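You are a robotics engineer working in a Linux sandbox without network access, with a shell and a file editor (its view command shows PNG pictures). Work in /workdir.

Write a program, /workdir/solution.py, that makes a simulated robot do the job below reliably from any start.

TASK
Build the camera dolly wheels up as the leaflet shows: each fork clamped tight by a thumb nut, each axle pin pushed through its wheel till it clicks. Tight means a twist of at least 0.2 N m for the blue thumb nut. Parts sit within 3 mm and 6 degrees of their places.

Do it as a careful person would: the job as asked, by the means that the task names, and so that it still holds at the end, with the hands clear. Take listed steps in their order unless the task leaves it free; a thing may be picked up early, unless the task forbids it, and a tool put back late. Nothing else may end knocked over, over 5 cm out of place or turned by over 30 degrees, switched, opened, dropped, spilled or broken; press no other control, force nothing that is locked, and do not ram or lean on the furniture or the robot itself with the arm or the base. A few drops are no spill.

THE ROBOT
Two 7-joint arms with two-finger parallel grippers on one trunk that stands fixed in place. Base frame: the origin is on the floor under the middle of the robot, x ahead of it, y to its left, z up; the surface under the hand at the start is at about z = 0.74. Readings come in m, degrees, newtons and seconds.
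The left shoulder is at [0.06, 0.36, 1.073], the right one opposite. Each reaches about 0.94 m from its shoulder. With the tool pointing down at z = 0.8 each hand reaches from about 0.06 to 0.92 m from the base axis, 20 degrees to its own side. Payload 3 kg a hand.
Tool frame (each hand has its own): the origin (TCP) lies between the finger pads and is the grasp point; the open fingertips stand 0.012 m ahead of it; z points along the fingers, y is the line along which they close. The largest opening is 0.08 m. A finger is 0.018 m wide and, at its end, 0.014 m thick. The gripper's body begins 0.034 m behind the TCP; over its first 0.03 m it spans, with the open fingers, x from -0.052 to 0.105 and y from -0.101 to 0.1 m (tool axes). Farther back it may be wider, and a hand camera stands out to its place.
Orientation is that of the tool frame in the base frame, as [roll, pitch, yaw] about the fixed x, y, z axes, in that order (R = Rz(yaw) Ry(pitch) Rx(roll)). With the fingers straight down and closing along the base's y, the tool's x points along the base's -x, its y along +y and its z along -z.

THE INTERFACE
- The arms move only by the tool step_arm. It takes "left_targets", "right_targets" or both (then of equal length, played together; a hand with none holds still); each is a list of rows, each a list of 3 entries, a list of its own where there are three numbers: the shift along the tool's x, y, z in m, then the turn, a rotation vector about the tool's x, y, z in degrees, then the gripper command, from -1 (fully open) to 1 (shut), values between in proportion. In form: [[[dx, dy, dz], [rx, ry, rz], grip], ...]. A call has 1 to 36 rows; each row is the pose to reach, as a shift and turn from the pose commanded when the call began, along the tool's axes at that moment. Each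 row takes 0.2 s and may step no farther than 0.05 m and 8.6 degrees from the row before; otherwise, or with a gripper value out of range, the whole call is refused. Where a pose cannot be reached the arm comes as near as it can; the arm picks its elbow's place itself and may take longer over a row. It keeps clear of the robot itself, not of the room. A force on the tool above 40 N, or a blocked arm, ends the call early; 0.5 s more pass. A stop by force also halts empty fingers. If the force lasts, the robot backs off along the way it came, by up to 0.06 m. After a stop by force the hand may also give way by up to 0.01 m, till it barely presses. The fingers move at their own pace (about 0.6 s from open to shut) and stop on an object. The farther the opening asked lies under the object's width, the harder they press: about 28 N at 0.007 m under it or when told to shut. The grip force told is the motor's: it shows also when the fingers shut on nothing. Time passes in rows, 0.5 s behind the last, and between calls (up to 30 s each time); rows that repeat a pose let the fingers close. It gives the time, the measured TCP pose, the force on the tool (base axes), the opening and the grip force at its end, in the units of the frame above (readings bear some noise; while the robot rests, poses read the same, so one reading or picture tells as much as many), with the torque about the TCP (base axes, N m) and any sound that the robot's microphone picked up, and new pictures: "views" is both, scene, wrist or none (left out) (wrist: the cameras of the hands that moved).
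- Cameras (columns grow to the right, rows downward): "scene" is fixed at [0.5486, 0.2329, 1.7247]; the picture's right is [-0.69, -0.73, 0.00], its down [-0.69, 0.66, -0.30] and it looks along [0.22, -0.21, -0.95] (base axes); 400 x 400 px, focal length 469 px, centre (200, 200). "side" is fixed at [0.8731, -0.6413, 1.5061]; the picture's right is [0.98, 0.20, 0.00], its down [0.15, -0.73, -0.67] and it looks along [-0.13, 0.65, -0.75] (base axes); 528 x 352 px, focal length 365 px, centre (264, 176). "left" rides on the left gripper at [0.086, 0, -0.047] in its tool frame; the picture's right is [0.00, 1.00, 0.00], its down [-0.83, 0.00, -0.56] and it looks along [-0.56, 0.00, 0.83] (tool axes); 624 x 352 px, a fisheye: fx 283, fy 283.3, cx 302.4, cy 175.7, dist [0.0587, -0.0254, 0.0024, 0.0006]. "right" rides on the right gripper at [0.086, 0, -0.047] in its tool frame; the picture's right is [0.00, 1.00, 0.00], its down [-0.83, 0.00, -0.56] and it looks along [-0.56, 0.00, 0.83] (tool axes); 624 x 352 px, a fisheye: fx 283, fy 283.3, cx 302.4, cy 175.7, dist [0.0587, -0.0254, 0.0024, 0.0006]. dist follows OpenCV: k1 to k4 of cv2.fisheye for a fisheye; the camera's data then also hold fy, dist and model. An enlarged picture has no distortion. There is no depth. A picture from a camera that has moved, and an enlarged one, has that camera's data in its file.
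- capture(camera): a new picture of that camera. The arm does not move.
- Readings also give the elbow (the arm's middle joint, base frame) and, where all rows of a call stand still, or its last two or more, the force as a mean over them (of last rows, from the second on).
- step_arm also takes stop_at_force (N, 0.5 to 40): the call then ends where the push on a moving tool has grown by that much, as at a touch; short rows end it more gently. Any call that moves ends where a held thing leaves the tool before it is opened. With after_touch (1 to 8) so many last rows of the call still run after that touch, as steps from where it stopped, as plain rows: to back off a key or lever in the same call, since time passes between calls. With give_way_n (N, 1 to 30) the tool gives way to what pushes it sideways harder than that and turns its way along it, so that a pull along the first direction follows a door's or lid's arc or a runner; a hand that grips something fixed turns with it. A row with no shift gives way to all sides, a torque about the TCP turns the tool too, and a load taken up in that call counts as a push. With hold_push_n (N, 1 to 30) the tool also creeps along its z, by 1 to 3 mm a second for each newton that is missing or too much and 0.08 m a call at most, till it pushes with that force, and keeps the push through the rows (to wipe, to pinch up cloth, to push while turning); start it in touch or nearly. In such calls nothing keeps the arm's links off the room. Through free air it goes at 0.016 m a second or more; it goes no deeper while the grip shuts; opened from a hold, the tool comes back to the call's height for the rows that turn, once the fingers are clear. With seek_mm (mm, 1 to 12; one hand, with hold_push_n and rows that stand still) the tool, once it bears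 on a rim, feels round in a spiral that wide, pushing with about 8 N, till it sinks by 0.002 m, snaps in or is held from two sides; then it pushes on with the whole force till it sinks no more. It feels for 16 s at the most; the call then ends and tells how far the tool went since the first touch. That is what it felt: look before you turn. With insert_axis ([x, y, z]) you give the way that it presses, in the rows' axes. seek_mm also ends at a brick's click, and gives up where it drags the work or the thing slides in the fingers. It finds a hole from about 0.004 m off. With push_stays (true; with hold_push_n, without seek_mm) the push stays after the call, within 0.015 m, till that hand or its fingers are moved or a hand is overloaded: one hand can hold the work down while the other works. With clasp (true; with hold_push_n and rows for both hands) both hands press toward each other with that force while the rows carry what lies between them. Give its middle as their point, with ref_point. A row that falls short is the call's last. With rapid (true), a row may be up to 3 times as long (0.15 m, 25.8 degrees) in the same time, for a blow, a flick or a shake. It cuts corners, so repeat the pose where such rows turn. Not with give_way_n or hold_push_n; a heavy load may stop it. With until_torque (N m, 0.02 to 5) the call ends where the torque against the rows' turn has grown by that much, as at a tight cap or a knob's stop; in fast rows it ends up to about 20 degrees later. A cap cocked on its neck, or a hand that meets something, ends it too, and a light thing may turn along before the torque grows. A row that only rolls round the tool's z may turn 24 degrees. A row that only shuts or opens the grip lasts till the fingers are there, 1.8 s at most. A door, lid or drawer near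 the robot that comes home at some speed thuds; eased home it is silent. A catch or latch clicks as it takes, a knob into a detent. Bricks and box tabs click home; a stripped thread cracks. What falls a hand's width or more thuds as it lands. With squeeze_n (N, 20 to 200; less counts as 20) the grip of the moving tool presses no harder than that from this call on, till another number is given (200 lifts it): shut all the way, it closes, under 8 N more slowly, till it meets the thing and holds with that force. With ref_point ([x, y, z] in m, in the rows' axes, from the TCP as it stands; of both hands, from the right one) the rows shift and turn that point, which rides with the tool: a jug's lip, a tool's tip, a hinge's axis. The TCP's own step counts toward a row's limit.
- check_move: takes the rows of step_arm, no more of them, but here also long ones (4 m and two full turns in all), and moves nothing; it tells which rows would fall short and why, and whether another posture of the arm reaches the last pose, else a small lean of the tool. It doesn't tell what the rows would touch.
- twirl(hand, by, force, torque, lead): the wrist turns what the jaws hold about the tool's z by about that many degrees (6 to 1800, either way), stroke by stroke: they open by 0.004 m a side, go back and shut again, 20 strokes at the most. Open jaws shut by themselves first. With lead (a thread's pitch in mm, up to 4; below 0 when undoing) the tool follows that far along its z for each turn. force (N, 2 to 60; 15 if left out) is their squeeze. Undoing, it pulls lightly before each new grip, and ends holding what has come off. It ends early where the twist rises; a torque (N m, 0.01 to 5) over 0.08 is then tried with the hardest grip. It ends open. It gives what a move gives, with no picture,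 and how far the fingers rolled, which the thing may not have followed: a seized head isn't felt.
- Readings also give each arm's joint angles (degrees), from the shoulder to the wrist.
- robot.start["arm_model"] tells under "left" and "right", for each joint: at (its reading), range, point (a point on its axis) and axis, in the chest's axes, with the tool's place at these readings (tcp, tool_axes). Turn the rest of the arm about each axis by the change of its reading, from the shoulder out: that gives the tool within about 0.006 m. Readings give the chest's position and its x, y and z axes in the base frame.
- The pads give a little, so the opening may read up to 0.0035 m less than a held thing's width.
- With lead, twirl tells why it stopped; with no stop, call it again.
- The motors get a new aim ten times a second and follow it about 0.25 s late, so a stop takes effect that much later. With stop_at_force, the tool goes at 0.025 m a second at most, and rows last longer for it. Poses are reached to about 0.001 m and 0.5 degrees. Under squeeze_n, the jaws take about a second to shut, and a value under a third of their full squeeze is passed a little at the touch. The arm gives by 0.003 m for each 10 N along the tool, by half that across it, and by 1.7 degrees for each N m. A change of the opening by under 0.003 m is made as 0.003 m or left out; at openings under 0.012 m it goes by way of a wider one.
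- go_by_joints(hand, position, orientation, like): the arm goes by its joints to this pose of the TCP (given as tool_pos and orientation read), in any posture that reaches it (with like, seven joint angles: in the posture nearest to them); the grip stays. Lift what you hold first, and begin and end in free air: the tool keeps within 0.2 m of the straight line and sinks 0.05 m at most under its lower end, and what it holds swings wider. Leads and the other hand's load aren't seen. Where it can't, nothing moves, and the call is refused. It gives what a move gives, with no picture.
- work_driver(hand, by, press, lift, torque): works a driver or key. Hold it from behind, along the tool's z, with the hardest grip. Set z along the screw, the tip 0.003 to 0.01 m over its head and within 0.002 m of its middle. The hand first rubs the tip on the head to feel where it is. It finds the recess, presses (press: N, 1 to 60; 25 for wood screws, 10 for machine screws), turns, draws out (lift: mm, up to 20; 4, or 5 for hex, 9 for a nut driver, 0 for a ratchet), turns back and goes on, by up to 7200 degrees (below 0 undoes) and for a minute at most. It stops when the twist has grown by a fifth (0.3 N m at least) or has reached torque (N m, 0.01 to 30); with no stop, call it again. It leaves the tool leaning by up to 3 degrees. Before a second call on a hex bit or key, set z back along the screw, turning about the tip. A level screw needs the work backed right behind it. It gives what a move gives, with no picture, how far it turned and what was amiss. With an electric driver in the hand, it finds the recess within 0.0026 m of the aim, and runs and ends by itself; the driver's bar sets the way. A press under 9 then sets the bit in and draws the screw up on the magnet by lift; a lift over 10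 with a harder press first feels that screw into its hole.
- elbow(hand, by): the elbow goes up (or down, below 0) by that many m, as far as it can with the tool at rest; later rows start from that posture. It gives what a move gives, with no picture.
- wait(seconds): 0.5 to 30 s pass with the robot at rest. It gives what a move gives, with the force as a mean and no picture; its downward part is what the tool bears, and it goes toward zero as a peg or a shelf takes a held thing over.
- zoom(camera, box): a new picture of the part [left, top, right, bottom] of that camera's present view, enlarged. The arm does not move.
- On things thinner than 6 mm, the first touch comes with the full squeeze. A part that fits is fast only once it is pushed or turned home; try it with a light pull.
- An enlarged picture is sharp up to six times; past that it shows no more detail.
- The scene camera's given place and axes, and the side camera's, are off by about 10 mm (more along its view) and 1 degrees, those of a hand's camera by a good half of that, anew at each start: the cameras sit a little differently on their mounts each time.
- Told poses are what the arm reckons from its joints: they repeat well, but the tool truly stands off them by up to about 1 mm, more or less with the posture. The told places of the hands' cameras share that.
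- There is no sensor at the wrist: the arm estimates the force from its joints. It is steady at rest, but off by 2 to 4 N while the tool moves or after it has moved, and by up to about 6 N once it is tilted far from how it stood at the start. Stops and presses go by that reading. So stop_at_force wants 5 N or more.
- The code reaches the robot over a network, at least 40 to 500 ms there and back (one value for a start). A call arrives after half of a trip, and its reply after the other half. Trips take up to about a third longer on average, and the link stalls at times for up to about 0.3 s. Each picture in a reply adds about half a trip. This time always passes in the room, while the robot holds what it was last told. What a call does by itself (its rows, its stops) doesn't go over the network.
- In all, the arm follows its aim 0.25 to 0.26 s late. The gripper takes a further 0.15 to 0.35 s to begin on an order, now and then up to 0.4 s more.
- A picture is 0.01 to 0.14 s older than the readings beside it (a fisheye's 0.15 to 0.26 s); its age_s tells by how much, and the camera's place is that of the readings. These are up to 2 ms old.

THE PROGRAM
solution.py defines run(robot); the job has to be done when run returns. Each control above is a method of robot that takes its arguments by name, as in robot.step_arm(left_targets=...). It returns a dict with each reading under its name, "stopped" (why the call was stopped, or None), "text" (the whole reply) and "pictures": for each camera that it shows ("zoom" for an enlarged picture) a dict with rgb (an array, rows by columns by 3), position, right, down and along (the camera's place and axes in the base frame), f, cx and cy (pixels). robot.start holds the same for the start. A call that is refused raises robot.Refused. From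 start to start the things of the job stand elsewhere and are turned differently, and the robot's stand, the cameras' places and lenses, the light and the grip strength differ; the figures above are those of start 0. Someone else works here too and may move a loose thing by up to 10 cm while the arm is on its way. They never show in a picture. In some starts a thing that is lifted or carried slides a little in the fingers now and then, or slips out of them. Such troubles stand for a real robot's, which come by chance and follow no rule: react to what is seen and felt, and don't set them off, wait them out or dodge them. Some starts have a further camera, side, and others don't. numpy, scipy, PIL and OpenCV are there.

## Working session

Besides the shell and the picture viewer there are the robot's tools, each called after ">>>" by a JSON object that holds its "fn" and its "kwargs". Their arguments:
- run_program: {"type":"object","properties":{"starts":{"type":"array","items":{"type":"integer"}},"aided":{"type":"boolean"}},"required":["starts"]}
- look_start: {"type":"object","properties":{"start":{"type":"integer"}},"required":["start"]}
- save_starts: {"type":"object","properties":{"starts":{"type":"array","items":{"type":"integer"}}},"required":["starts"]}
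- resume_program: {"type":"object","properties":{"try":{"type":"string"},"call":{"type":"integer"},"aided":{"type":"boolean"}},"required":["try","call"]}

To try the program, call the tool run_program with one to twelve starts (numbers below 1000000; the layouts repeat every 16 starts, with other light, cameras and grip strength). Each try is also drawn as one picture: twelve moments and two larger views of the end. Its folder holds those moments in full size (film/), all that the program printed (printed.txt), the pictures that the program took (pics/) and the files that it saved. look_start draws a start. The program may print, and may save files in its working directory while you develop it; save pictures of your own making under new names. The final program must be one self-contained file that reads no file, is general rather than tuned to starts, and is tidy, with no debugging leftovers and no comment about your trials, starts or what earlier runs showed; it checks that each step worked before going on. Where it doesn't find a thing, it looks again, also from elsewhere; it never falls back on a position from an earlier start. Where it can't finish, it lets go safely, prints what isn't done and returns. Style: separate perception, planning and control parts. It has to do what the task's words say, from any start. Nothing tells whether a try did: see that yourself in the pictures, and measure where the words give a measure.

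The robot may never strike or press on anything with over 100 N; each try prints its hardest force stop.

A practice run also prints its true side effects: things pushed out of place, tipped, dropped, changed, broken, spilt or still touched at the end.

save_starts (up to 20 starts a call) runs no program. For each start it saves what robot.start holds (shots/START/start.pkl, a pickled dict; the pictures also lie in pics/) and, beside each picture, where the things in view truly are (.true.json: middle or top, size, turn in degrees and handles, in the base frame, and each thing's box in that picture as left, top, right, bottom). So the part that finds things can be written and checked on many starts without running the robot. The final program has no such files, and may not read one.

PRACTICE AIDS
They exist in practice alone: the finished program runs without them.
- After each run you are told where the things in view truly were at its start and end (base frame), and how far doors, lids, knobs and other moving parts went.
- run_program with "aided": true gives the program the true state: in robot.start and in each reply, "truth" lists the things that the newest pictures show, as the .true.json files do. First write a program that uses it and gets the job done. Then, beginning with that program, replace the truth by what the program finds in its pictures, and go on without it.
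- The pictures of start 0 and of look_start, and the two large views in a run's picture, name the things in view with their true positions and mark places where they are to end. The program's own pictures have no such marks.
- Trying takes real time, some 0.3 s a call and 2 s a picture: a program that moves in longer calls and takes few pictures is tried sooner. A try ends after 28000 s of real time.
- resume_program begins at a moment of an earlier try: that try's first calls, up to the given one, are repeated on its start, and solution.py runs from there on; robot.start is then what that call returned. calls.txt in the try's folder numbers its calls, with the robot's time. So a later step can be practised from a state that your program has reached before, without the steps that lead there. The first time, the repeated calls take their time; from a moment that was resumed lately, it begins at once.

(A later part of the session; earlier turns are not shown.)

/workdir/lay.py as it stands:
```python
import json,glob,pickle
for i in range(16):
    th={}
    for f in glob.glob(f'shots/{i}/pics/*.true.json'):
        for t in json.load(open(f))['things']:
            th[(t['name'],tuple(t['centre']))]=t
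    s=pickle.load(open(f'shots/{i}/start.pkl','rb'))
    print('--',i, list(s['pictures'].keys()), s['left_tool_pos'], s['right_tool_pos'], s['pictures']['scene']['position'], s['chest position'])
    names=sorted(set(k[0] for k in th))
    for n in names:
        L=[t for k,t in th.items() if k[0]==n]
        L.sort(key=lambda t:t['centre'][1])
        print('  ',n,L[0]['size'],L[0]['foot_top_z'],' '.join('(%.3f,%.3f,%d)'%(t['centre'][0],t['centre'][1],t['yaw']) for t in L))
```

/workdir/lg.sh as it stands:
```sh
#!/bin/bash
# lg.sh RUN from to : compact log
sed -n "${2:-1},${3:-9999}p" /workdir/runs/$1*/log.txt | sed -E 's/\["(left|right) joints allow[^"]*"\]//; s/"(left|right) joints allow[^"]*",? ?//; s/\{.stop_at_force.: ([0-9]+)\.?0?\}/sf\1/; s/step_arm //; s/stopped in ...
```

View /workdir/start0/pics/000_scene.png

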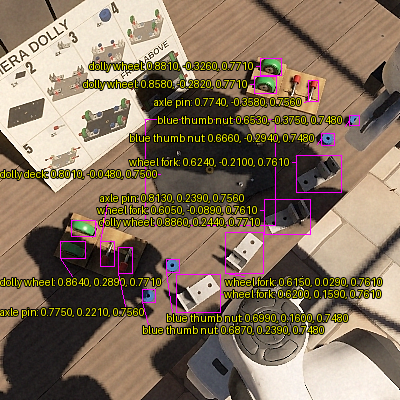

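View /workdir/start0/pics/000_side.png

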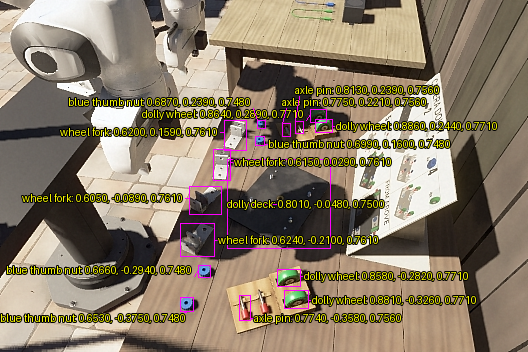

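```bash
cd /workdir && grep -n "mount_nut\|mount_wheel\|mount_pin\|draw_deck" runs/016_start16/log.txt | cut -c1-80; python3 lay.py | cut -c1-200 | head -120
```

```text
219: 240.3 #103 == draw_deck left near left [-160.  -80.    0.]
342: 449.5 #169 == mount_nut right near right 
454: 619.4 #253 == mount_nut left near left 
572: 811.9 #349 == mount_nut left far left 
661: 958.8 #423 == mount_wheel left near left 
667: 962.2 #424 !! mount_wheel the left arm was stopped: stopped in row 14 (left
693: 986.7 #437 == mount_wheel left near left 
722:1011.9 #454 == mount_wheel left far left 
752:1042.5 #472 == mount_wheel right near right 
780:1067.1 #488 == mount_pin right near right 
821:1117.3 #515 == mount_pin left near left 
860:1163.0 #540 == mount_pin left far left 
-- 0 ['scene', 'right', 'left', 'side'] [0.5055, 0.1711, 0.9924] [0.5885, -0.225, 1.0575] [0.5486 0.2329 1.7247] [-0.0, 0.0001, 1.0729]
   axle pin [0.015, 0.015, 0.054] [0.748, 0.763] (0.774,-0.358,-124) (0.775,0.221,-125) (0.813,0.239,-125)
   blue thumb nut [0.026, 0.026, 0.016] [0.74, 0.756] (0.653,-0.375,-97) (0.666,-0.294,-106) (0.699,0.160,-117) (0.687,0.239,-118)
   dolly deck [0.25, 0.18, 0.021] [0.74, 0.761] (0.801,-0.048,-111)
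   dolly wheel [0.05, 0.05, 0.018] [0.746, 0.796] (0.881,-0.326,-153) (0.858,-0.282,-153) (0.886,0.244,-153) (0.864,0.289,-153)
   wheel fork [0.041, 0.038, 0.084] [0.74, 0.782] (0.624,-0.210,-105) (0.605,-0.089,-111) (0.615,0.029,96) (0.620,0.159,80)
-- 1 ['scene', 'right', 'left', 'side'] [0.542, 0.2678, 1.0512] [0.4968, -0.2261, 1.0331] [ 0.453  -0.2529  1.7563] [-0.0001, 0.0, 1.0731]
   axle pin [0.015, 0.015, 0.054] [0.748, 0.763] (0.800,-0.324,-150) (0.727,0.254,-145) (0.768,0.258,-145)
   blue thumb nut [0.026, 0.026, 0.016] [0.74, 0.756] (0.701,-0.389,-98) (0.733,-0.283,-68) (0.594,0.208,-120) (0.661,0.280,-76)
   dolly deck [0.25, 0.18, 0.021] [0.74, 0.761] (0.766,-0.017,-87)
   dolly wheel [0.05, 0.05, 0.018] [0.746, 0.796] (0.910,-0.343,-180) (0.909,-0.293,-180) (0.839,0.238,-172) (0.834,0.288,-172)
   wheel fork [0.041, 0.038, 0.084] [0.74, 0.782] (0.628,-0.217,-78) (0.593,-0.107,-89) (0.597,0.012,92) (0.622,0.127,79)
-- 2 ['scene', 'right', 'left', 'side'] [0.6584, 0.2286, 1.036] [0.6074, -0.2426, 1.047] [ 0.8949 -0.0887  1.7969] [-0.0001, -0.0001, 1.0731]
   axle pin [0.015, 0.015, 0.054] [0.748, 0.763] (0.811,-0.307,-153) (0.793,0.257,-160) (0.752,0.263,-160)
   blue thumb nut [0.026, 0.026, 0.016] [0.74, 0.756] (0.680,-0.345,-91) (0.606,-0.303,-119) (0.676,0.159,-80) (0.606,0.245,-93)
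   dolly deck [0.25, 0.18, 0.021] [0.74, 0.761] (0.782,-0.019,-89)
   dolly wheel [0.05, 0.05, 0.018] [0.746, 0.796] (0.921,-0.332,177) (0.922,-0.282,177) (0.856,0.218,172) (0.864,0.267,172)
   wheel fork [0.041, 0.038, 0.084] [0.74, 0.782] (0.645,-0.219,-82) (0.646,-0.065,-78) (0.604,0.044,98) (0.618,0.153,85)
-- 3 ['scene', 'right', 'left', 'side'] [0.5108, 0.2228, 0.9837] [0.4902, -0.2145, 1.0432] [0.5546 0.0138 1.7487] [-0.0, 0.0001, 1.0729]
   axle pin [0.015, 0.015, 0.054] [0.748, 0.763] (0.744,-0.291,-172) (0.848,0.221,-164) (0.807,0.231,-164)
   blue thumb nut [0.026, 0.026, 0.016] [0.74, 0.756] (0.635,-0.362,-98) (0.605,-0.289,-120) (0.697,0.160,-85) (0.721,0.287,-72)
   dolly deck [0.25, 0.18, 0.021] [0.74, 0.761] (0.787,-0.020,-76)
   dolly wheel [0.05, 0.05, 0.018] [0.746, 0.796] (0.839,-0.350,159) (0.857,-0.303,159) (0.908,0.178,168) (0.919,0.227,168)
   wheel fork [0.041, 0.038, 0.084] [0.74, 0.782] (0.632,-0.208,-88) (0.615,-0.099,-80) (0.604,0.033,88) (0.618,0.162,98)
-- 4 ['scene', 'right', 'left', 'side'] [0.5826, 0.2069, 1.0723] [0.4508, -0.7342, 0.9847] [ 0.3069 -0.2733  1.9043] [0.0001, 0.0001, 1.0728]
   axle pin [0.015, 0.015, 0.054] [0.748, 0.763] (0.764,-0.324,-153) (0.746,0.204,-137) (0.787,0.214,-137)
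   blue thumb nut [0.026, 0.026, 0.016] [0.74, 0.756] (0.708,-0.395,-97) (0.704,-0.302,-101) (0.627,0.227,-77) (0.644,0.291,-64)
   dolly deck [0.25, 0.18, 0.021] [0.74, 0.761] (0.809,-0.071,-94)
   dolly wheel [0.05, 0.05, 0.018] [0.746, 0.796] (0.873,-0.349,177) (0.875,-0.299,177) (0.859,0.202,-165) (0.848,0.251,-165)
   wheel fork [0.041, 0.038, 0.084] [0.74, 0.782] (0.641,-0.207,-117) (0.670,-0.088,-95) (0.634,0.027,82) (0.649,0.143,63)
-- 5 ['scene', 'right', 'left', 'side'] [0.4648, 0.2562, 0.9859] [0.6397, -0.2258, 1.0114] [ 0.8453 -0.0224  1.777 ] [0.0, 0.0001, 1.0729]
   axle pin [0.015, 0.015, 0.054] [0.748, 0.763] (0.762,-0.296,-113) (0.815,0.234,-171) (0.775,0.249,-171)
   blue thumb nut [0.026, 0.026, 0.016] [0.74, 0.756] (0.721,-0.400,-63) (0.672,-0.303,-91) (0.610,0.235,-117) (0.658,0.263,-100)
   dolly deck [0.25, 0.18, 0.021] [0.74, 0.761] (0.770,-0.005,-97)
   dolly wheel [0.05, 0.05, 0.018] [0.746, 0.796] (0.861,-0.244,-142) (0.829,-0.205,-142) (0.869,0.185,161) (0.886,0.231,161)
   wheel fork [0.041, 0.038, 0.084] [0.74, 0.782] (0.662,-0.229,-100) (0.620,-0.109,-89) (0.608,0.018,86) (0.618,0.142,83)
-- 6 ['scene', 'right', 'left', 'side'] [0.477, 0.2221, 1.0625] [0.5368, -0.2542, 1.0675] [0.5566 0.0035 1.8169] [0.0, -0.0, 1.073]
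   axle pin [0.015, 0.015, 0.054] [0.748, 0.763] (0.737,-0.310,-145) (0.752,0.241,-138) (0.793,0.250,-138)
   blue thumb nut [0.026, 0.026, 0.016] [0.74, 0.756] (0.672,-0.343,-96) (0.623,-0.306,-108) (0.685,0.192,-87) (0.615,0.284,-92)
   dolly deck [0.25, 0.18, 0.021] [0.74, 0.761] (0.819,-0.032,-62)
   dolly wheel [0.05, 0.05, 0.018] [0.746, 0.796] (0.849,-0.318,-174) (0.843,-0.269,-174) (0.865,0.238,-166) (0.855,0.286,-166)
   wheel fork [0.041, 0.038, 0.084] [0.74, 0.782] (0.610,-0.204,-75) (0.625,-0.087,-91) (0.641,0.022,90) (0.596,0.153,89)
-- 7 ['scene', 'right', 'left', 'side'] [0.5916, 0.3045, 0.9897] [0.5087, -0.1856, 1.083] [ 0.5368 -0.2904  1.69  ] [-0.0, 0.0001, 1.0729]
   axle pin [0.015, 0.015, 0.054] [0.748, 0.763] (0.745,-0.261,-161) (0.853,0.222,-174) (0.814,0.239,-174)
   blue thumb nut [0.026, 0.026, 0.016] [0.74, 0.756] (0.638,-0.287,-80) (0.666,-0.201,-102) (0.734,0.160,-111) (0.635,0.241,-52)
   dolly deck [0.25, 0.18, 0.021] [0.74, 0.761] (0.788,-0.024,-94)
   dolly wheel [0.05, 0.05, 0.018] [0.746, 0.796] (0.850,-0.300,169) (0.858,-0.251,169) (0.904,0.169,158) (0.924,0.215,158)
   wheel fork [0.041, 0.038, 0.084] [0.74, 0.782] (0.590,-0.212,-89) (0.645,-0.090,-100) (0.638,0.032,82) (0.627,0.138,107)
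-- 8 ['scene', 'right', 'left', 'side'] [0.4926, 0.1995, 1.0177] [0.5054, -0.1401, 1.0157] [ 0.4977 -0.2154  1.7214] [0.0001, -0.0001, 1.073]
   axle pin [0.015, 0.015, 0.054] [0.748, 0.763] (0.729,-0.281,-154) (0.792,0.277,178) (0.756,0.298,178)
   blue thumb nut [0.026, 0.026, 0.016] [0.74, 0.756] (0.622,-0.296,-99) (0.755,-0.196,-93) (0.615,0.249,-115) (0.664,0.267,-84)
   dolly deck [0.25, 0.18, 0.021] [0.74, 0.761] (0.805,0.005,-109)
   dolly wheel [0.05, 0.05, 0.018] [0.746, 0.796] (0.838,-0.308,176) (0.840,-0.258,176) (0.835,0.217,150) (0.861,0.260,150)
   wheel fork [0.041, 0.038, 0.084] [0.74, 0.782] (0.613,-0.212,-85) (0.620,-0.105,-80) (0.598,0.026,98) (0.632,0.141,107)
-- 9 ['scene', 'right', 'left', 'side'] [0.4806, 0.2228, 1.0286] [0.5946, -0.2106, 1.0488] [0.5387 0.0198 1.7693] [-0.0001, -0.0, 1.0732]
   axle pin [0.015, 0.015, 0.054] [0.748, 0.763] (0.750,-0.240,177) (0.740,0.257,-150) (0.782,0.258,-150)
   blue thumb nut [0.026, 0.026, 0.016] [0.74, 0.756] (0.664,-0.353,-65) (0.590,-0.266,-83) (0.591,0.260,-87) (0.679,0.295,-85)
   dolly deck [0.25, 0.18, 0.021] [0.74, 0.761] (0.792,0.001,-73)
   dolly wheel [0.05, 0.05, 0.018] [0.746, 0.796] (0.832,-0.316,147) (0.858,-0.273,147) (0.851,0.231,-178) (0.850,0.281,-178)
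   wheel fork [0.041, 0.038, 0.084] [0.74, 0.782] (0.666,-0.229,-90) (0.591,-0.104,-86) (0.624,0.044,91) (0.593,0.165,97)
-- 10 ['scene', 'right', 'left', 'side'] [0.6049, 0.1947, 1.0577] [0.5532, -0.2965, 1.0097] [ 0.5147 -0.2988  1.7344] [0.0001, -0.0001, 1.073]
   axle pin [0.015, 0.015, 0.054] [0.748, 0.763] (0.746,-0.312,-163) (0.841,0.186,-166) (0.801,0.197,-166)
   blue thumb nut [0.026, 0.026, 0.016] [0.74, 0.756] (0.639,-0.366,-102) (0.658,-0.309,-110) (0.717,0.229,-69) (0.796,0.317,-57)
   dolly deck [0.25, 0.18, 0.021] [0.74, 0.761] (0.785,-0.067,-86)
   dolly wheel [0.05, 0.05, 0.018] [0.746, 0.796] (0.850,-0.355,168) (0.860,-0.305,168) (0.900,0.142,167) (0.913,0.190,167)
   wheel fork [0.041, 0.038, 0.084] [0.74, 0.782] (0.612,-0.228,-83) (0.625,-0.093,-79) (0.692,0.140,93) (0.599,0.147,105)
-- 11 ['scene', 'right', 'left', 'side'] [0.5421, 0.2001, 1.0094] [0.4747, -0.2354, 1.0139] [0.5605 0.2352 1.77  ] [0.0, 0.0, 1.073]
   axle pin [0.015, 0.015, 0.054] [0.748, 0.763] (0.756,-0.273,-137) (0.806,0.259,-149) (0.848,0.260,-149)
   blue thumb nut [0.026, 0.026, 0.016] [0.74, 0.756] (0.747,-0.374,-120) (0.621,-0.327,-63) (0.620,0.259,-84) (0.691,0.266,-111)
   dolly deck [0.25, 0.18, 0.021] [0.74, 0.761] (0.759,-0.032,-92)
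   dolly wheel [0.05, 0.05, 0.018] [0.746, 0.796] (0.868,-0.266,-166) (0.855,-0.218,-166) (0.917,0.234,-177) (0.916,0.284,-177)
   wheel fork [0.041, 0.038, 0.084] [0.74, 0.782] (0.627,-0.222,-90) (0.604,-0.104,-85) (0.604,0.020,90) (0.622,0.144,80)
-- 12 ['scene', 'right', 'left', 'side'] [0.5409, 0.2819, 1.0332] [0.5777, -0.2338, 0.9774] [ 0.9055 -0.2947  1.7317] [0.0, -0.0, 1.073]
   axle pin [0.015, 0.015, 0.054] [0.748, 0.763] (0.778,-0.333,-136) (0.743,0.263,-146) (0.785,0.267,-146)
   blue thumb nut [0.026, 0.026, 0.016] [0.74, 0.756] (0.653,-0.365,-80) (0.635,-0.303,-66) (0.701,0.170,-83) (0.606,0.284,-106)
   dolly deck [0.25, 0.18, 0.021] [0.74, 0.761] (0.812,-0.065,-75)
   dolly wheel [0.05, 0.05, 0.018] [0.746, 0.796] (0.890,-0.324,-165) (0.876,-0.276,-165) (0.855,0.245,-174) (0.851,0.295,-174)
   wheel fork [0.041, 0.038, 0.084] [0.74, 0.782] (0.629,-0.195,-90) (0.653,-0.089,-100) (0.615,0.027,98) (0.617,0.139,87)
-- 13 ['scene', 'right', 'left', 'side'] [0.6155, 0.2632, 0.9742] [0.4619, -0.7225, 0.9978] [ 0.4415 -0.4932  1.8551] [-0.0, 0.0001, 1.0731]
   axle pin [0.015, 0.015, 0.054] [0.748, 0.763] (0.757,-0.299,-143) (0.811,0.199,-135) (0.852,0.210,-135)
   blue thumb nut [0.026, 0.026, 0.016] [0.74, 0.756] (0.697,-0.395,-93) (0.634,-0.301,-71) (0.704,0.157,-94) (0.711,0.311,-87)
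   dolly deck [0.25, 0.18, 0.021] [0.74, 0.761] (0.763,-0.013,-90)
   dolly wheel [0.05, 0.05, 0.018] [0.746, 0.796] (0.869,-0.304,-172) (0.861,-0.254,-172) (0.925,0.202,-163) (0.911,0.250,-163)
   wheel fork [0.041, 0.038, 0.084] [0.74, 0.782] (0.631,-0.208,-79) (0.618,-0.104,-84) (0.609,0.011,99) (0.619,0.122,69)
-- 14 ['scene', 'right', 'left', 'side'] [0.6324, 0.2888, 1.0027] [0.596, -0.1806, 1.0204] [ 0.4189 -0.3934  2.0854] [-0.0001, -0.0001, 1.0729]
   axle pin [0.015, 0.015, 0.054] [0.748, 0.763] (0.746,-0.283,-159) (0.751,0.208,-137) (0.792,0.218,-137)
   blue thumb nut [0.026, 0.026, 0.016] [0.74, 0.756] (0.652,-0.367,-115) (0.651,-0.310,-117) (0.657,0.265,-77) (0.601,0.271,-124)
   dolly deck [0.25, 0.18, 0.021] [0.74, 0.761] (0.795,-0.013,-106)
   dolly wheel [0.05, 0.05, 0.018] [0.746, 0.796] (0.853,-0.318,172) (0.859,-0.268,172) (0.865,0.208,-164) (0.853,0.257,-164)
   wheel fork [0.041, 0.038, 0.084] [0.74, 0.782] (0.628,-0.193,-88) (0.593,-0.089,-99) (0.608,0.018,72) (0.627,0.155,78)
-- 15 ['scene', 'right', 'left', 'side'] [0.5929, 0.3268, 1.0219] [0.5791, -0.26, 1.0284] [0.5793 0.0459 1.8001] [0.0001, -0.0, 1.073]
   axle pin [0.015, 0.015, 0.054] [0.748, 0.763] (0.758,-0.304,-132) (0.791,0.247,-137) (0.831,0.257,-137)
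   blue thumb nut [0.026, 0.026, 0.016] [0.74, 0.756] (0.631,-0.368,-70) (0.663,-0.309,-54) (0.720,0.192,-111) (0.620,0.294,-82)
   dolly deck [0.25, 0.18, 0.021] [0.74, 0.761] (0.774,-0.007,-82)
   dolly wheel [0.05, 0.05, 0.018] [0.746, 0.796] (0.869,-0.287,-161) (0.852,-0.240,-161) (0.904,0.246,-165) (0.892,0.294,-165)
   wheel fork [0.041, 0.038, 0.084] [0.74, 0.782] (0.631,-0.228,-71) (0.614,-0.087,-93) (0.628,0.014,88) (0.630,0.167,92)
```

```bash
cd /workdir && ./lg.sh 016_start16 215 250 | cut -c1-170; echo ......; ./lg.sh 016_start16 332 445 | cut -c1-150
```

```text
 240.3 #103 == note_parts fork
 240.3 #103 detect 27 fork 5.8s 0.53[ 808.5 -131.6]/-127 0.27[ 896. -324.1]/-148 0.22[ 853.1 -336.9]/-51 0.19[ 826.2 -362.2]/-149 0.00[ 647.5 -100.2]/-96
 240.3 #103 detect 28 fork 4.6s 0.71[619.7 162.1]/80 0.55[779.1 59.5]/68 0.55[798.8 110.4]/-111 0.46[718. -93.6]/-110 0.34[ 811.2 -137.1]/-128
 240.3 #103 == advance fork
 240.3 #103 == draw_deck left near left [-160. -80. 0.]
 263.5 #104 r 9 [ 519.8 -399.8 960.2] hd 0.0 F [2.0, -1.9, -1.2] Tz -0.05 w 29.9/0 j7 -3.2 
 264.9 #105 l 2 [520.4 399.8 960. ] hd -0.2 F [0.4, 1.0, -0.1] Tz 0.0 w 26.0/0 j7 -5.0 
 268.6 #106 l 16 [763.1 21.6 827.6] hd -111.2 F [0.4, -0.6, 0.2] Tz -0.02 w 26.0/0 j7 -78.8 
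 268.6 #107 look 29
 268.6 #107 relocate 29 fork 0.81 [-0.3 -0.6 -0.1 -0. 0. -1.1] at [763.2 21.4 747.9] 67.7 col 1.00
 270.1 #108 l 3 [762.5 21.6 779.4] hd -112.2 F [1.2, 0.2, -0.9] Tz -0.1 w 26.0/0 j7 -80.0 
 271.7 #109 l 5 sf8 [763.3 20.7 765.4] hd -112.4 F [1.3, -0.1, -0.6] Tz 0.2 w 26.0/0 j7 -80.1 
 273.1 #110 l 2 [763. 20.8 765.2] hd -112.5 F [1.5, -0.4, -0.6] Tz 0.15 w 7.3/42 j7 -80.1 
 277.7 #111 l 20 [603.4 -58. 765.2] hd -112.3 F [5.2, 2.9, 0.0] Tz -0.04 w 7.3/42 j7 -62.4 
 279.5 #112 l 2 [603.3 -58. 765.1] hd -112.3 F [1.5, -0.2, -0.1] Tz -0.06 w 22.1/0 j7 -62.4 
 280.9 #113 l 4 [602.3 -59.4 805.7] hd -112.3 F [0.5, 0.7, -1.2] Tz -0.16 w 22.1/0 j7 -62.8 
 280.9 #113 == find_deck left
 285.1 #114 l 18 [607.7 -93.6 971.1] hd -0.2 F [0.2, 0.2, -1.4] Tz -0.07 w 22.1/0 j7 37.3 
 285.1 #115 look 30
 285.1 #115 == note_deck 
 285.1 #115 detect 30 deck 3.8s 0.57[675.2 -90.1]/104
 285.1 #115 == advance fork
 285.1 #115 == fetch left fork far left
 290.4 #116 l 2 [607.8 -93.5 971.2] hd -0.3 F [0.4, 0.1, -1.4] Tz -0.07 w 48.1/0 j7 37.2 
 293.2 #117 l 11 [789.2 86.2 831.4] hd -21.1 F [0.5, 0.4, 0.3] Tz 0.1 w 48.1/0 j7 0.7 
 293.2 #118 look 31
 293.2 #118 relocate 31 fork 0.13 [ 0.3 14. -0. -0. 0. 1.5] at [821.9 131.1 740. ] -109.9 col 1.00
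 293.2 #118 !! fetch a fork is no longer where it was
 293.2 #118 !! advance a fork is no longer where it was
 293.2 #118 == recover fork 2
 295.2 #119 l 2 [789.1 86.1 831.5] hd -21.1 F [0.4, 0.4, 0.3] Tz 0.09 w 60.3/0 j7 0.7 
 296.4 #120 l 3 [788.7 86. 860.5] hd -21.1 F [0.9, -0.1, -0.9] Tz 0.03 w 60.3/0 j7 0.7 
 296.4 #120 == overview left 2
 298.9 #121 l 9 [717. 183.1 974. ] hd 34.9 F [0.8, 0.2, -1.2] Tz -0.21 w 60.3/0 j7 45.2 
 298.9 #122 look 32
 301.6 #123 l 9 [715.8 -69. 973.8] hd 34.8 F [0.8, 0.7, -1.4] Tz 0.05 w 60.3/0 j7 65.8 
......
 411.1 #162 == advance nut
 411.1 #162 == fetch right nut near right
 440.0 #163 r 2 [696.7 -78.6 998.1] hd -0.1 F [1.2, -3.0, -0.6] Tz -0.17 w 40.0/0 j7 19.7 
 443.1 #164 r 12 [ 655.6 -374.9 818.1] hd 0.2 F [-0.5, -2.2, -1.0] Tz 0.01 w 40.0/0 j7 -9.3 
 443.1 #165 look 44
 443.1 #165 relocate 44 nut 0.80 [-2. -0.5 0. 0. 0. -0. ] at [ 652.3 -374.8 740. ] 0.0 col 1.00
 444.4 #166 r 2 [ 651.7 -374.1 783. ] hd -0.2 F [0.4, -3.2, 0.4] Tz -0.01 w 40.0/0 j7 -9.5 
 446.6 #167 r 8 sf8 [ 652.9 -374.8 755.6] hd 0.1 F [0.9, -1.4, -0.2] Tz -0.08 w 40.0/0 j7 -10.5 
 448.1 #168 r 2 [ 652.9 -374.9 755.7] hd 0.1 F [0.8, -1.4, 0.0] Tz -0.07 w 25.0/42 j7 -10.5 
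 449.5 #169 r 4 [ 653.1 -374.9 787.5] hd 0.1 F [-1.2, -2.9, -2.7] Tz -0.13 w 25.0/42 j7 -9.7 
 449.5 #169 == mount_nut right near right 
 449.5 #169 == bring right nut near right 
 454.1 #170 r 20 [ 625.9 -216.6 830.1] hd 139.7 F [1.4, -3.3, 0.0] Tz -0.06 w 24.7/42 j7 -116.5 
 456.8 #171 r 10 [ 615.8 -154.4 791.6] hd -165.9 F [0.2, -2.3, -0.2] Tz -0.08 w 24.7/42 j7 -156.6 
 456.8 #172 look 45
 456.8 #172 held_pose 45 nut 0.78 [ 2.4 0.1 -3.9 -0.1 -0.8 -0. ] at [ 613.5 -155. 772.2] -165.9 col 0.50
 456.8 #172 relocate 45 fork 0.72 [ 1.6 0.8 -0.5 -0. 0. 1.9] at [ 629.4 -153. 747.5] -74.1 col 1.00
 456.8 #172 == set_down right nut 3 1.8
 458.7 #173 r 2 [ 631.8 -152.2 789.4] hd -164.2 F [1.2, -1.9, -1.8] Tz -0.05 w 24.7/42 j7 -158.0 
 459.7 #174 r 2 [ 630.8 -152.4 782.7] hd -163.7 F [0.1, -1.2, 0.0] Tz 0.05 w 24.7/42 j7 -159.0 
 460.9 #175 r 3 sf8 [ 632.2 -152.4 778.6] hd -164.2 F [-2.1, -0.2, 2.4] Tz 0.08 w 24.7/42 j7 -157.5 
 465.5 #176 r 20 [ 628.8 -155.4 777.5] hd 53.5 F [2.1, -3.3, 5.4] Tz 0.0 w 24.7/42 j7 -36.6 
 469.3 #177 r 16 [ 628.8 -155.1 777. ] hd -59.3 F [-2.3, -11.3, 5.7] Tz 0.01 w 24.7/42 j7 58.8 
 471.1 #178 r 2 [ 628.8 -155.1 777.1] hd -59.3 F [0.0, -3.3, -0.8] Tz 0.04 w 36.7/0 j7 58.7 
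 472.5 #179 r 4 [ 628.1 -150.6 814.1] hd -59.3 F [1.1, -1.3, -2.3] Tz -0.12 w 36.7/0 j7 61.0 
 472.5 #179 == inspect right near right nut [0. 0. 1.] 9.0
 475.3 #180 r 11 [ 624.6 -190.9 842.6] hd 16.0 F [0.2, -2.3, 0.7] Tz -0.15 w 36.7/0 j7 -7.3 
 475.3 #181 look 46
 475.3 #181 relocate 46 fork 0.79 [ 2. -0.9 0.1 0. 0. -0.3] at [ 629.1 -155.2 747.6] -74.3 col 1.00
 475.3 #181 along_its_way 46 nut 0.74 [-0.2 -0. 7.9 0. -0.2 -0. ]
 475.3 #181 == turn_nut right near right 7.866856191638249
 477.1 #182 r 2 [ 624.7 -190.9 842.5] hd 15.9 F [0.2, -2.2, 0.7] Tz -0.15 w 36.7/0 j7 -7.2 
 481.6 #183 r 20 [ 627.6 -163.1 807.3] hd 171.3 F [-0.1, -1.4, 0.0] Tz 0.13 w 36.7/0 j7 -142.3 
 483.4 #184 r 6 [ 628.8 -154.9 798.8] hd -150.3 F [0.6, -1.6, -0.9] Tz -0.11 w 36.7/0 j7 -174.3 
 485.4 #185 r 7 sf8 [ 628.7 -155.5 774.7] hd -150.0 F [0.6, -1.4, 0.6] Tz 0.0 w 36.7/0 j7 -174.8 
 486.9 #186 r 2 [ 628.6 -155.5 774.7] hd -149.9 F [-0.2, -0.9, 0.4] Tz 0.04 w 25.0/42 j7 -174.8 
 490.1 #187 r 13 [ 629. -156.8 773.7] hd -70.3 F [0.3, -5.1, -1.1] Tz 0.04 w 25.0/42 j7 65.0 
 491.4 #188 r 2 [ 629.2 -155.5 774. ] hd -69.8 F [1.0, -2.8, -0.9] Tz 0.08 w 33.8/0 j7 64.6 
 494.4 #189 r 12 [ 629.2 -155.5 774. ] hd -169.7 F [2.3, -2.0, -0.5] Tz -0.15 w 33.8/0 j7 -158.1 
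 495.4 #190 r 2 sf8 [ 629.2 -155.5 773.9] hd -170.2 F [1.7, -1.5, -0.7] Tz -0.14 w 33.8/0 j7 -157.7 
 496.8 #191 r 2 [ 629.3 -155.6 773.9] hd -170.2 F [1.7, -2.2, -0.5] Tz -0.15 w 25.2/42 j7 -157.7 
 500.1 #192 r 12 [ 628.9 -155.8 773. ] hd -73.1 F [0.8, -3.5, 0.1] Tz 0.05 w 25.2/42 j7 67.0 
 501.3 #193 r 2 [ 628.9 -155.8 773. ] hd -73.1 F [0.7, -2.9, 0.1] Tz 0.02 w 34.1/0 j7 67.1 
 504.4 #194 r 12 [ 628.9 -156. 773.3] hd -170.8 F [1.0, -3.0, 1.9] Tz -0.14 w 34.1/0 j7 -157.2 
 505.4 #195 r 2 sf8 [ 628.7 -154.7 773.3] hd -171.1 F [1.6, -2.2, 1.2] Tz -0.15 w 34.1/0 j7 -156.9 
 506.8 #196 r 2 [ 629.7 -154.9 773.4] hd -171.1 F [0.3, -4.0, 0.8] Tz -0.15 w 25.0/42 j7 -156.9 
 509.8 #197 r 12 [ 628.5 -154.4 772.4] hd -72.9 F [-4.1, -1.8, 2.3] Tz -0.14 w 25.0/42 j7 66.7 
 511.0 #198 r 2 [ 629.6 -154.6 772.4] hd -72.9 F [0.2, -1.5, 0.5] Tz -0.12 w 34.1/0 j7 66.8 
 514.0 #199 r 12 [ 628.8 -154.2 772.8] hd -170.3 F [1.6, -1.5, -0.2] Tz -0.08 w 34.1/0 j7 -156.5 
 515.0 #200 r 2 sf8 [ 629.2 -155.5 771.7] hd -171.2 F [0.8, -1.2, -1.7] Tz 0.03 w 34.1/0 j7 -155.7 
 516.3 #201 r 2 [ 629.2 -155.3 771.7] hd -171.2 F [0.9, -0.6, -1.7] Tz 0.06 w 24.7/42 j7 -155.7 
 519.3 #202 r 12 [ 628.9 -155.4 770.9] hd -72.2 F [-1.8, -2.2, -1.5] Tz -0.07 w 24.7/42 j7 66.0 
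 520.5 #203 r 2 [ 629.8 -155.2 770.9] hd -71.7 F [2.1, -2.9, -2.6] Tz -0.08 w 33.8/0 j7 65.7 
 523.5 #204 r 12 [ 629.1 -155.4 770.5] hd -170.4 F [1.5, -1.2, 0.1] Tz 0.02 w 33.8/0 j7 -156.5 
 524.5 #205 r 2 sf8 [ 629.3 -155.4 772.2] hd -170.9 F [2.7, -1.6, -1.5] Tz -0.07 w 33.8/0 j7 -156.7 
 525.7 #206 r 2 [ 629.3 -155.5 772.2] hd -170.9 F [2.6, -1.9, -1.5] Tz -0.03 w 24.7/42 j7 -156.7 
 528.7 #207 r 12 [ 628.9 -155.6 771.3] hd -72.8 F [-2.1, -3.2, -0.1] Tz -0.1 w 24.4/42 j7 66.9 
 530.1 #208 r 2 [ 629.9 -155.6 771.1] hd -72.5 F [1.0, -2.1, -0.7] Tz -0.05 w 34.6/0 j7 66.6 
 533.1 #209 r 12 [ 629.3 -154.6 771.4] hd -171.0 F [2.8, -1.1, -2.0] Tz 0.01 w 34.6/0 j7 -156.8 
 534.1 #210 r 2 sf8 [ 629.2 -155.5 771.5] hd -171.1 F [0.8, 0.8, 0.1] Tz -0.02 w 34.3/0 j7 -157.0 
 535.5 #211 r 2 [ 629.2 -155.6 771.4] hd -171.1 F [1.3, -0.5, -0.5] Tz 0.0 w 24.7/42 j7 -156.9 
 538.5 #212 r 12 [ 628.9 -155.8 770.8] hd -73.4 F [0.6, -2.5, -0.8] Tz -0.03 w 24.7/41 j7 67.1 
 539.9 #213 r 2 [ 628.9 -155.9 770.7] hd -72.9 F [0.3, -3.5, -0.6] Tz 0.0 w 34.6/0 j7 66.6 
 542.8 #214 r 12 [ 629.3 -155.4 770.9] hd -170.9 F [0.5, 1.6, -0.4] Tz 0.04 w 34.6/0 j7 -157.3 
 543.8 #215 r 2 sf8 [ 629.3 -155.3 769.9] hd -171.5 F [0.3, -0.5, 1.0] Tz 0.05 w 34.6/0 j7 -156.1 
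 545.4 #216 r 2 [ 629.3 -155.7 770.1] hd -171.5 F [0.8, -1.3, 0.9] Tz 0.02 w 25.0/42 j7 -156.5 
 548.4 #217 r 12 [ 629. -155.7 769.2] hd -73.0 F [0.0, -1.2, 2.7] Tz 0.02 w 25.0/42 j7 66.8 
 549.8 #218 r 2 [ 629. -156.1 768.5] hd -73.0 F [0.1, -2.8, -0.3] Tz 0.11 w 33.8/0 j7 66.8 
 553.0 #219 r 12 [ 628.7 -155.1 769. ] hd -170.7 F [1.0, 1.1, -1.2] Tz -0.01 w 33.5/0 j7 -156.7 
 554.0 #220 r 2 sf8 [ 628.7 -155.3 769.1] hd -170.8 F [0.6, 1.4, -0.9] Tz -0.03 w 33.5/0 j7 -156.6 
 555.4 #221 r 2 [ 629.1 -156. 769.4] hd -171.0 F [-0.3, -0.9, -1.4] Tz -0.04 w 25.0/42 j7 -156.7 
 558.4 #222 r 12 [ 628.9 -156.3 768.9] hd -72.6 F [-1.3, -2.0, 2.9] Tz 0.22 w 25.0/42 j7 66.3 
 559.8 #223 r 2 [ 628.8 -155.2 767.8] hd -72.8 F [0.3, -1.8, 0.8] Tz 0.0 w 33.8/0 j7 66.6 
 562.8 #224 r 12 [ 629.3 -155. 768.4] hd -170.6 F [0.4, -1.3, 0.7] Tz 0.0 w 33.8/0 j7 -157.1 
 563.8 #225 r 2 sf8 [ 629.2 -155.3 768.8] hd -171.1 F [-0.1, -0.6, -0.3] Tz 0.02 w 33.5/0 j7 -156.9 
 565.0 #226 r 2 [ 628.9 -156.3 768.9] hd -171.1 F [0.7, -4.6, -0.8] Tz -0.14 w 24.7/42 j7 -156.8 
 568.0 #227 r 12 [ 628.5 -155.8 768.8] hd -73.0 F [0.1, -2.0, 1.2] Tz 0.02 w 25.2/42 j7 66.4 
 569.5 #228 r 2 [ 629.4 -155.9 767.3] hd -73.1 F [0.9, -0.7, -2.1] Tz -0.04 w 34.1/0 j7 66.4 
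 572.6 #229 r 12 [ 628.6 -155.1 768.4] hd -171.2 F [0.3, 2.9, -0.1] Tz 0.02 w 33.5/0 j7 -156.4 
 573.6 #230 r 2 sf8 [ 629.1 -155. 768.3] hd -171.4 F [-1.7, 2.3, 2.1] Tz -0.1 w 33.8/0 j7 -156.2 
 575.0 #231 r 2 [ 629.5 -156.2 767.9] hd -171.5 F [2.7, -2.5, 0.4] Tz -0.22 w 25.0/42 j7 -156.2 
 578.1 #232 r 12 [ 628.8 -156.5 766.5] hd -72.4 F [-4.8, -5.2, 0.5] Tz 0.32 w 25.2/42 j7 65.8 
 579.9 #233 r 2 [ 628.8 -156.5 766.5] hd -72.5 F [0.2, -1.8, -0.8] Tz -0.04 w 34.1/0 j7 66.0 
 581.3 #234 r 4 [ 629.2 -156. 806.1] hd -72.5 F [1.4, -2.6, -0.3] Tz -0.01 w 34.1/0 j7 68.1 
 581.3 #234 == inspect right near right nut [0. 0. 1.] 9.0
 584.5 #235 r 13 [ 624.5 -192.9 842.5] hd 15.5 F [1.8, -1.4, -0.3] Tz -0.11 w 34.1/0 j7 -12.0 
 584.5 #236 look 47
 584.5 #236 relocate 47 fork 0.81 [ 0.6 -1.3 0. 0. 0. 0.3] at [ 628. -156.1 747.6] -74.0 col 1.00
 584.5 #236 along_its_way 47 nut 0.80 [-0. 0. 1.2 -0.1 -0. -0. ]
 584.5 #236 == advance nut
 587.7 #237 r 10 [ 519.3 -400.1 959.9] hd 0.1 F [0.4, -1.2, -0.4] Tz 0.01 w 34.1/0 j7 -0.7 
 587.7 #237 == fetch left nut near left
 588.9 #238 l 2 [520.1 400.8 961.7] hd -0.1 F [0.0, -0.1, -0.6] Tz 0.08 w 39.8/0 j7 -3.5 
 591.7 #239 l 10 [687.4 240.6 817.8] hd -14.7 F [0.7, 0.1, 0.5] Tz 0.11 w 39.8/0 j7 -6.3 
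 591.7 #240 look 48
 591.7 #240 relocate 48 nut 0.16 [-11.8 -3.7 -0. 0. 0. -0. ] at [675.2 236.7 740. ] 0.0 col 0.50
 591.7 #240 !! fetch a nut is no longer where it was
 591.7 #240 !! advance a nut is no longer where it was
 591.7 #240 == recover nut 0
 593.5 #241 l 2 [687.5 240.4 817.8] hd -14.7 F [0.8, 0.1, 0.6] Tz 0.11 w 52.0/0 j7 -6.3 
 594.9 #242 l 4 [686.8 240.6 860.1] hd -14.7 F [0.6, 0.8, -0.7] Tz -0.21 w 52.0/0 j7 -6.0 
 594.9 #242 == overview left 0
 596.5 #243 l 5 [695.2 273.5 984.5] hd -0.3 F [-0.1, -0.5, -0.8] Tz -0.18 w 52.0/0 j7 4.1 
 596.5 #244 look 49
 599.1 #245 l 9 [695.2 22.9 984.5] hd -0.2 F [1.1, -0.1, -1.1] Tz 0.04 w 52.0/0 j7 24.9 
 599.1 #246 look 50
 599.1 #246 == note_deck 
 599.1 #246 detect 49 deck 4.7s 0.20[812.7 235.1]/0 0.18[890.5 190.8]/111
 599.1 #246 detect 50 deck 4.4s 0.54[674. -91.8]/103 0.18[644.6 33.8]/103
 599.1 #246 == note_parts nut
 599.1 #246 detect 49 nut 0.1s 0.80[602.4 275.2]/0 0.77[698. 161.6]/0
 599.1 #246 detect 50 nut 0.1s 0.88[700.2 160.7]/0 0.31[ 626.7 -152.8]/0
 599.1 #246 == advance nut
 599.1 #246 == fetch left nut near left
```

```bash
cd /workdir && ./lg.sh 016_start16 680 722 | cut -c1-160; echo ....;  ./lg.sh 016_start16 768 822 | cut -c1-170
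```

```text
 970.0 #430 == note_parts wheel
 970.0 #430 detect 62 wheel 0.4s 0.80[885.1 242.7]/115 0.27[859.9 235.1]/95
 970.0 #430 detect 63 wheel 0.5s 0.86[665.6 26.2]/97 0.38[635.9 20.3]/106
 970.0 #430 == advance wheel
 970.0 #430 == fetch left wheel near left
 978.7 #431 l 2 [694.2 22.6 983.5] hd -0.2 F [0.9, 0.1, -0.9] Tz -0.09 w 33.0/0 j7 26.6 
 980.3 #432 l 5 [665. 26.6 856.3] hd 7.1 F [0.6, 1.3, -0.1] Tz -0.02 w 33.0/0 j7 36.6 
 980.3 #433 look 64
 980.3 #433 relocate 64 wheel 0.92 [-0.2 -0.5 0.1 -0. -0. 0.3] at [666.1 26. 771.1] 97.3 col 1.00
 981.5 #434 l 2 [666.6 25.8 822.2] hd 7.6 F [-0.3, 0.4, 0.9] Tz -0.13 w 33.0/0 j7 37.3 
 983.9 #435 l 9 sf8 [665.9 25.9 793.7] hd 7.1 F [0.7, 0.6, -0.5] Tz 0.11 w 33.0/0 j7 36.7 
 985.3 #436 l 2 [665.9 25.9 793.9] hd 7.1 F [1.0, 0.9, 0.1] Tz 0.1 w 17.7/42 j7 36.7 
 986.7 #437 l 4 [665.8 26. 825.7] hd 7.1 F [0.7, 0.3, -1.7] Tz -0.09 w 17.7/42 j7 36.6 
 986.7 #437 == mount_wheel left near left 
 986.7 #437 == place left wheel near left 36.0 5
 986.7 #437 == bring left wheel near left 
 988.5 #438 l 6 [616.3 8.1 845.9] hd 9.0 F [0.5, 0.5, -1.0] Tz -0.11 w 17.7/42 j7 42.4 
 988.5 #439 look 65
 988.5 #439 held_pose 65 wheel 0.94 [ 0.4 -0.3 1.3 0. 0.1 0.1] at [616.1 7.7 824.2] -80.9 col 0.88
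 988.5 #439 relocate 65 fork 0.72 [-0.8 -0.2 0. 0. -0. 1.7] at [603.3 -50.8 748. ] 101.0 col 1.00
 988.5 #439 == set_down left wheel 36.0 5
 989.8 #440 l 2 [593. 3.2 843.4] hd 11.0 F [2.0, 0.6, -0.7] Tz 0.01 w 17.7/42 j7 45.3 
 990.8 #441 l 2 [592.6 4.1 837.2] hd 10.9 F [1.6, 1.0, -0.7] Tz -0.08 w 17.7/42 j7 45.5 
 993.7 #442 l 11 sf8 [592.6 3.6 801.4] hd 10.9 F [0.4, 0.3, -0.2] Tz 0.06 w 17.7/42 j7 45.7 TOUCH11
 995.1 #443 l 2 [592.5 3.7 801.4] hd 10.9 F [0.4, 0.1, -0.4] Tz 0.03 w 29.6/0 j7 45.7 
 996.5 #444 l 4 [592.4 3.6 841.8] hd 10.9 F [1.4, 0.3, -0.5] Tz -0.16 w 29.6/0 j7 45.6 
 996.5 #444 == inspect left near left wheel [0. 0. 1.] 4
 997.5 #445 l 2 [581.5 -19.2 842. ] hd 10.9 F [0.9, 1.0, -0.7] Tz -0.08 w 29.6/0 j7 48.0 
 997.5 #446 look 66
 997.5 #446 relocate 66 fork 0.82 [-0. 0.4 0. 0. -0. -0. ] at [603. -50.9 748. ] 101.0 col 1.00
 997.5 #446 along_its_way 66 wheel 0.67 [ 0.3 0.1 -0.8 -0. 0.4 -0.5]
 997.5 #446 == advance wheel
 997.5 #446 == fetch left wheel far left
 999.5 #447 l 2 [581.9 -19.1 842.3] hd 10.9 F [0.9, 1.0, -0.5] Tz -0.05 w 32.8/0 j7 48.0 
1004.3 #448 l 20 [846.1 218.5 850.4] hd -147.0 F [1.2, 0.9, -0.3] Tz -0.14 w 32.8/0 j7 -114.4 
1005.3 #449 l 2 [858.7 230.7 851.2] hd -154.9 F [0.4, 0.7, 0.5] Tz -0.1 w 32.8/0 j7 -123.1 
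1005.3 #450 look 67
1005.3 #450 relocate 67 wheel 0.92 [ 2.1 -2.2 -0. 0. 0. 1.2] at [886.2 245.5 771. ] 116.2 col 0.75
1006.7 #451 l 3 [870.6 237.7 819.2] hd -153.9 F [1.2, 0.4, -0.5] Tz -0.12 w 32.8/0 j7 -123.8 
1009.1 #452 l 9 sf8 [879. 241.5 792.6] hd -153.9 F [0.4, 0.3, 0.1] Tz 0.03 w 32.8/0 j7 -125.2 
1010.5 #453 l 2 [879. 241.6 792.6] hd -153.4 F [1.0, 0.6, 0.7] Tz 0.09 w 17.7/42 j7 -124.7 
1011.9 #454 l 4 [878.9 241.9 824.3] hd -153.4 F [0.3, 0.4, -1.6] Tz -0.18 w 17.7/42 j7 -125.1 
1011.9 #454 == mount_wheel left far left 
....
1054.9 #481 relocate 72 fork 0.80 [-0.8 0.1 0.1 0. -0. 0. ] at [ 619.9 -150.6 748.1] -78.2 col 1.00
1054.9 #481 along_its_way 72 wheel 0.88 [ 0. 0.1 -1.1 -0. -0.3 -0. ]
1054.9 #481 == advance pin
1054.9 #481 == fetch right pin near right
1056.8 #482 r 2 [ 612.5 -188.9 843. ] hd 12.0 F [0.7, -0.7, 1.1] Tz -0.05 w 27.6/0 j7 -8.1 
1060.7 #483 r 16 [ 782.3 -373.4 823.3] hd 118.3 F [2.5, -2.3, -0.7] Tz 0.07 w 27.6/0 j7 -121.7 
1060.7 #484 look 73
1060.7 #484 relocate 73 pin 0.91 [ 0.7 -1.5 -0.1 0. -0. -0.2] at [ 777.9 -366.5 755.4] -61.7 col 1.00
1061.9 #485 r 2 [ 782.1 -374.8 790. ] hd 118.3 F [-0.5, -1.9, 0.9] Tz -0.01 w 27.6/0 j7 -122.0 
1064.3 #486 r 9 sf8 [ 782.6 -374.7 761.6] hd 118.3 F [1.6, -1.5, -2.0] Tz 0.13 w 27.6/0 j7 -122.8 
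1065.7 #487 r 2 [ 782.6 -374.4 761.6] hd 118.3 F [3.0, -1.6, -2.1] Tz 0.08 w 14.6/42 j7 -122.4 
1067.1 #488 r 4 [ 782.8 -374.3 793.8] hd 118.3 F [-0.5, -1.6, -1.0] Tz -0.08 w 14.6/42 j7 -122.2 
1067.1 #488 == mount_pin right near right 
1067.1 #488 == bring right pin near right 
1069.7 #489 r 10 [ 628.6 -193.3 834.7] hd 101.7 F [1.3, -1.8, -1.2] Tz 0.06 w 14.6/42 j7 -89.2 
1069.7 #490 look 74
1069.7 #490 held_pose 74 pin 0.88 [-0.2 -0.2 -0.1 -0. 0.8 0.3] at [ 626.5 -184.3 828.1] -78.0 col 1.00
1069.7 #490 relocate 74 fork 0.66 [-0. 0.1 0. 0. 0. -0.2] at [ 620. -150.6 748.1] -78.4 col 1.00
1072.0 #491 r 6 [ 645.4 -273.3 786.6] hd 101.3 F [0.4, -1.6, 0.2] Tz 0.03 w 14.6/42 j7 -98.0 
1073.0 #492 r 2 [ 644.2 -266.9 786.4] hd 101.3 F [1.6, -2.6, -0.1] Tz -0.07 w 14.6/42 j7 -97.2 
1075.2 #493 r 8 sf15 [ 639. -243.5 786.8] hd 101.2 F [1.5, -7.3, 0.3] Tz -0.15 w 14.6/42 j7 -94.5 
1077.0 #494 r 2 [ 639. -243.5 786.7] hd 101.3 F [0.5, -1.6, 0.3] Tz -0.16 w 27.6/0 j7 -94.6 
1078.4 #495 r 4 [ 638.1 -241.2 826.9] hd 101.3 F [0.1, -2.0, -1.4] Tz -0.08 w 27.6/0 j7 -93.5 
1078.4 #495 == inspect right near right pin [1. 0. 0.] 26
1081.6 #496 r 13 [ 642.3 -181.7 843.6] hd -168.5 F [1.0, -2.4, -0.3] Tz 0.0 w 27.6/0 j7 -168.5 
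1081.6 #497 look 75
1081.6 #497 relocate 75 fork 0.85 [ 0.3 -0.1 -0. -0. -0. 0.1] at [ 620. -150.9 748.1] -78.3 col 1.00
1081.6 #497 along_its_way 75 pin 0.77 [15.1 0. -0.3 0. 0.1 -0. ]
1081.6 #497 == squeeze_pin right near right 15.131430999605868
1083.6 #498 r 2 [ 642.3 -181.6 843.5] hd -168.6 F [1.0, -2.4, -0.3] Tz 0.0 w 80.1/0 j7 -168.5 
1084.8 #499 r 3 [ 634.5 -221.2 820.6] hd -168.1 F [0.2, 1.2, 0.0] Tz 0.0 w 80.1/0 j7 -172.5 
1087.0 #500 r 8 sf8 [ 635.1 -221.3 795.8] hd -168.1 F [-0.4, -2.2, -0.2] Tz 0.18 w 80.1/0 j7 -171.6 
1094.2 #501 r 9 [ 634.2 -217.7 796.2] hd -168.3 F [0.9, -7.7, 0.3] Tz 0.33 w 47.1/42 j7 -171.7 ['heard: snap']
1095.2 #502 r 2 [ 634.2 -217.6 796.2] hd -168.4 F [0.9, -7.5, 0.1] Tz 0.3 w 47.1/42 j7 -171.6 
1096.9 #503 r 2 [ 634.2 -217.7 796.2] hd -168.3 F [-0.5, -1.0, -2.0] Tz 0.06 w 64.2/0 j7 -171.6 
1098.1 #504 r 3 [ 633.3 -213.3 825.8] hd -168.3 F [1.7, -1.6, -0.6] Tz -0.11 w 64.2/0 j7 -171.6 
1098.1 #504 == inspect right near right pin [1. 0. 0.] 26
1099.3 #505 r 3 [ 642. -182.1 842.9] hd -168.3 F [1.1, -2.4, -1.2] Tz 0.01 w 64.2/0 j7 -169.7 
1099.3 #506 look 76
1099.3 #506 relocate 76 fork 0.76 [ 4.5 -0.5 -0.1 -0. -0. 0.4] at [ 620.4 -155.4 748. ] -77.9 col 1.00
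1099.3 #506 along_its_way 76 pin 0.92 [-0.1 -0.2 -0.1 0. -0. -0.2]
1099.3 #506 == advance pin
1104.7 #507 r 20 [ 550.2 -345.7 945.4] hd 48.0 F [0.8, -2.9, -0.6] Tz -0.06 w 64.2/0 j7 -46.6 
1106.7 #508 r 7 [ 519.5 -399.9 959.7] hd 0.0 F [1.0, -2.7, -1.2] Tz 0.01 w 64.2/0 j7 -4.3 
1106.7 #508 == fetch left pin near left
1107.7 #509 l 2 [518.8 399.7 961.1] hd 0.3 F [1.1, -0.6, -1.2] Tz -0.01 w 29.6/0 j7 -3.7 
1110.7 #510 l 12 [767.3 238.6 824.1] hd -64.4 F [1.6, -0.3, 0.1] Tz -0.04 w 29.6/0 j7 -51.5 
1110.7 #511 look 77
1110.7 #511 relocate 77 pin 0.93 [ 0.3 0.3 -0. -0. -0. -0.2] at [770.4 230.4 755.5] 115.3 col 1.00
1112.2 #512 l 2 [766.4 238.4 790.4] hd -64.8 F [0.8, 0.8, -1.5] Tz -0.12 w 29.6/0 j7 -51.4 
1114.5 #513 l 9 sf8 [766.8 238.5 761.3] hd -64.8 F [-0.1, 1.2, 0.2] Tz 0.12 w 29.6/0 j7 -51.3 
1116.0 #514 l 2 [766.7 238.5 761.1] hd -64.8 F [-0.3, 1.2, 0.2] Tz 0.12 w 14.6/42 j7 -51.3 
1117.3 #515 l 4 [766.4 238.8 794.1] hd -64.7 F [0.6, 1.2, -1.5] Tz -0.18 w 14.6/42 j7 -51.4 
1117.3 #515 == mount_pin left near left 
1117.3 #515 == bring left pin near left 
```

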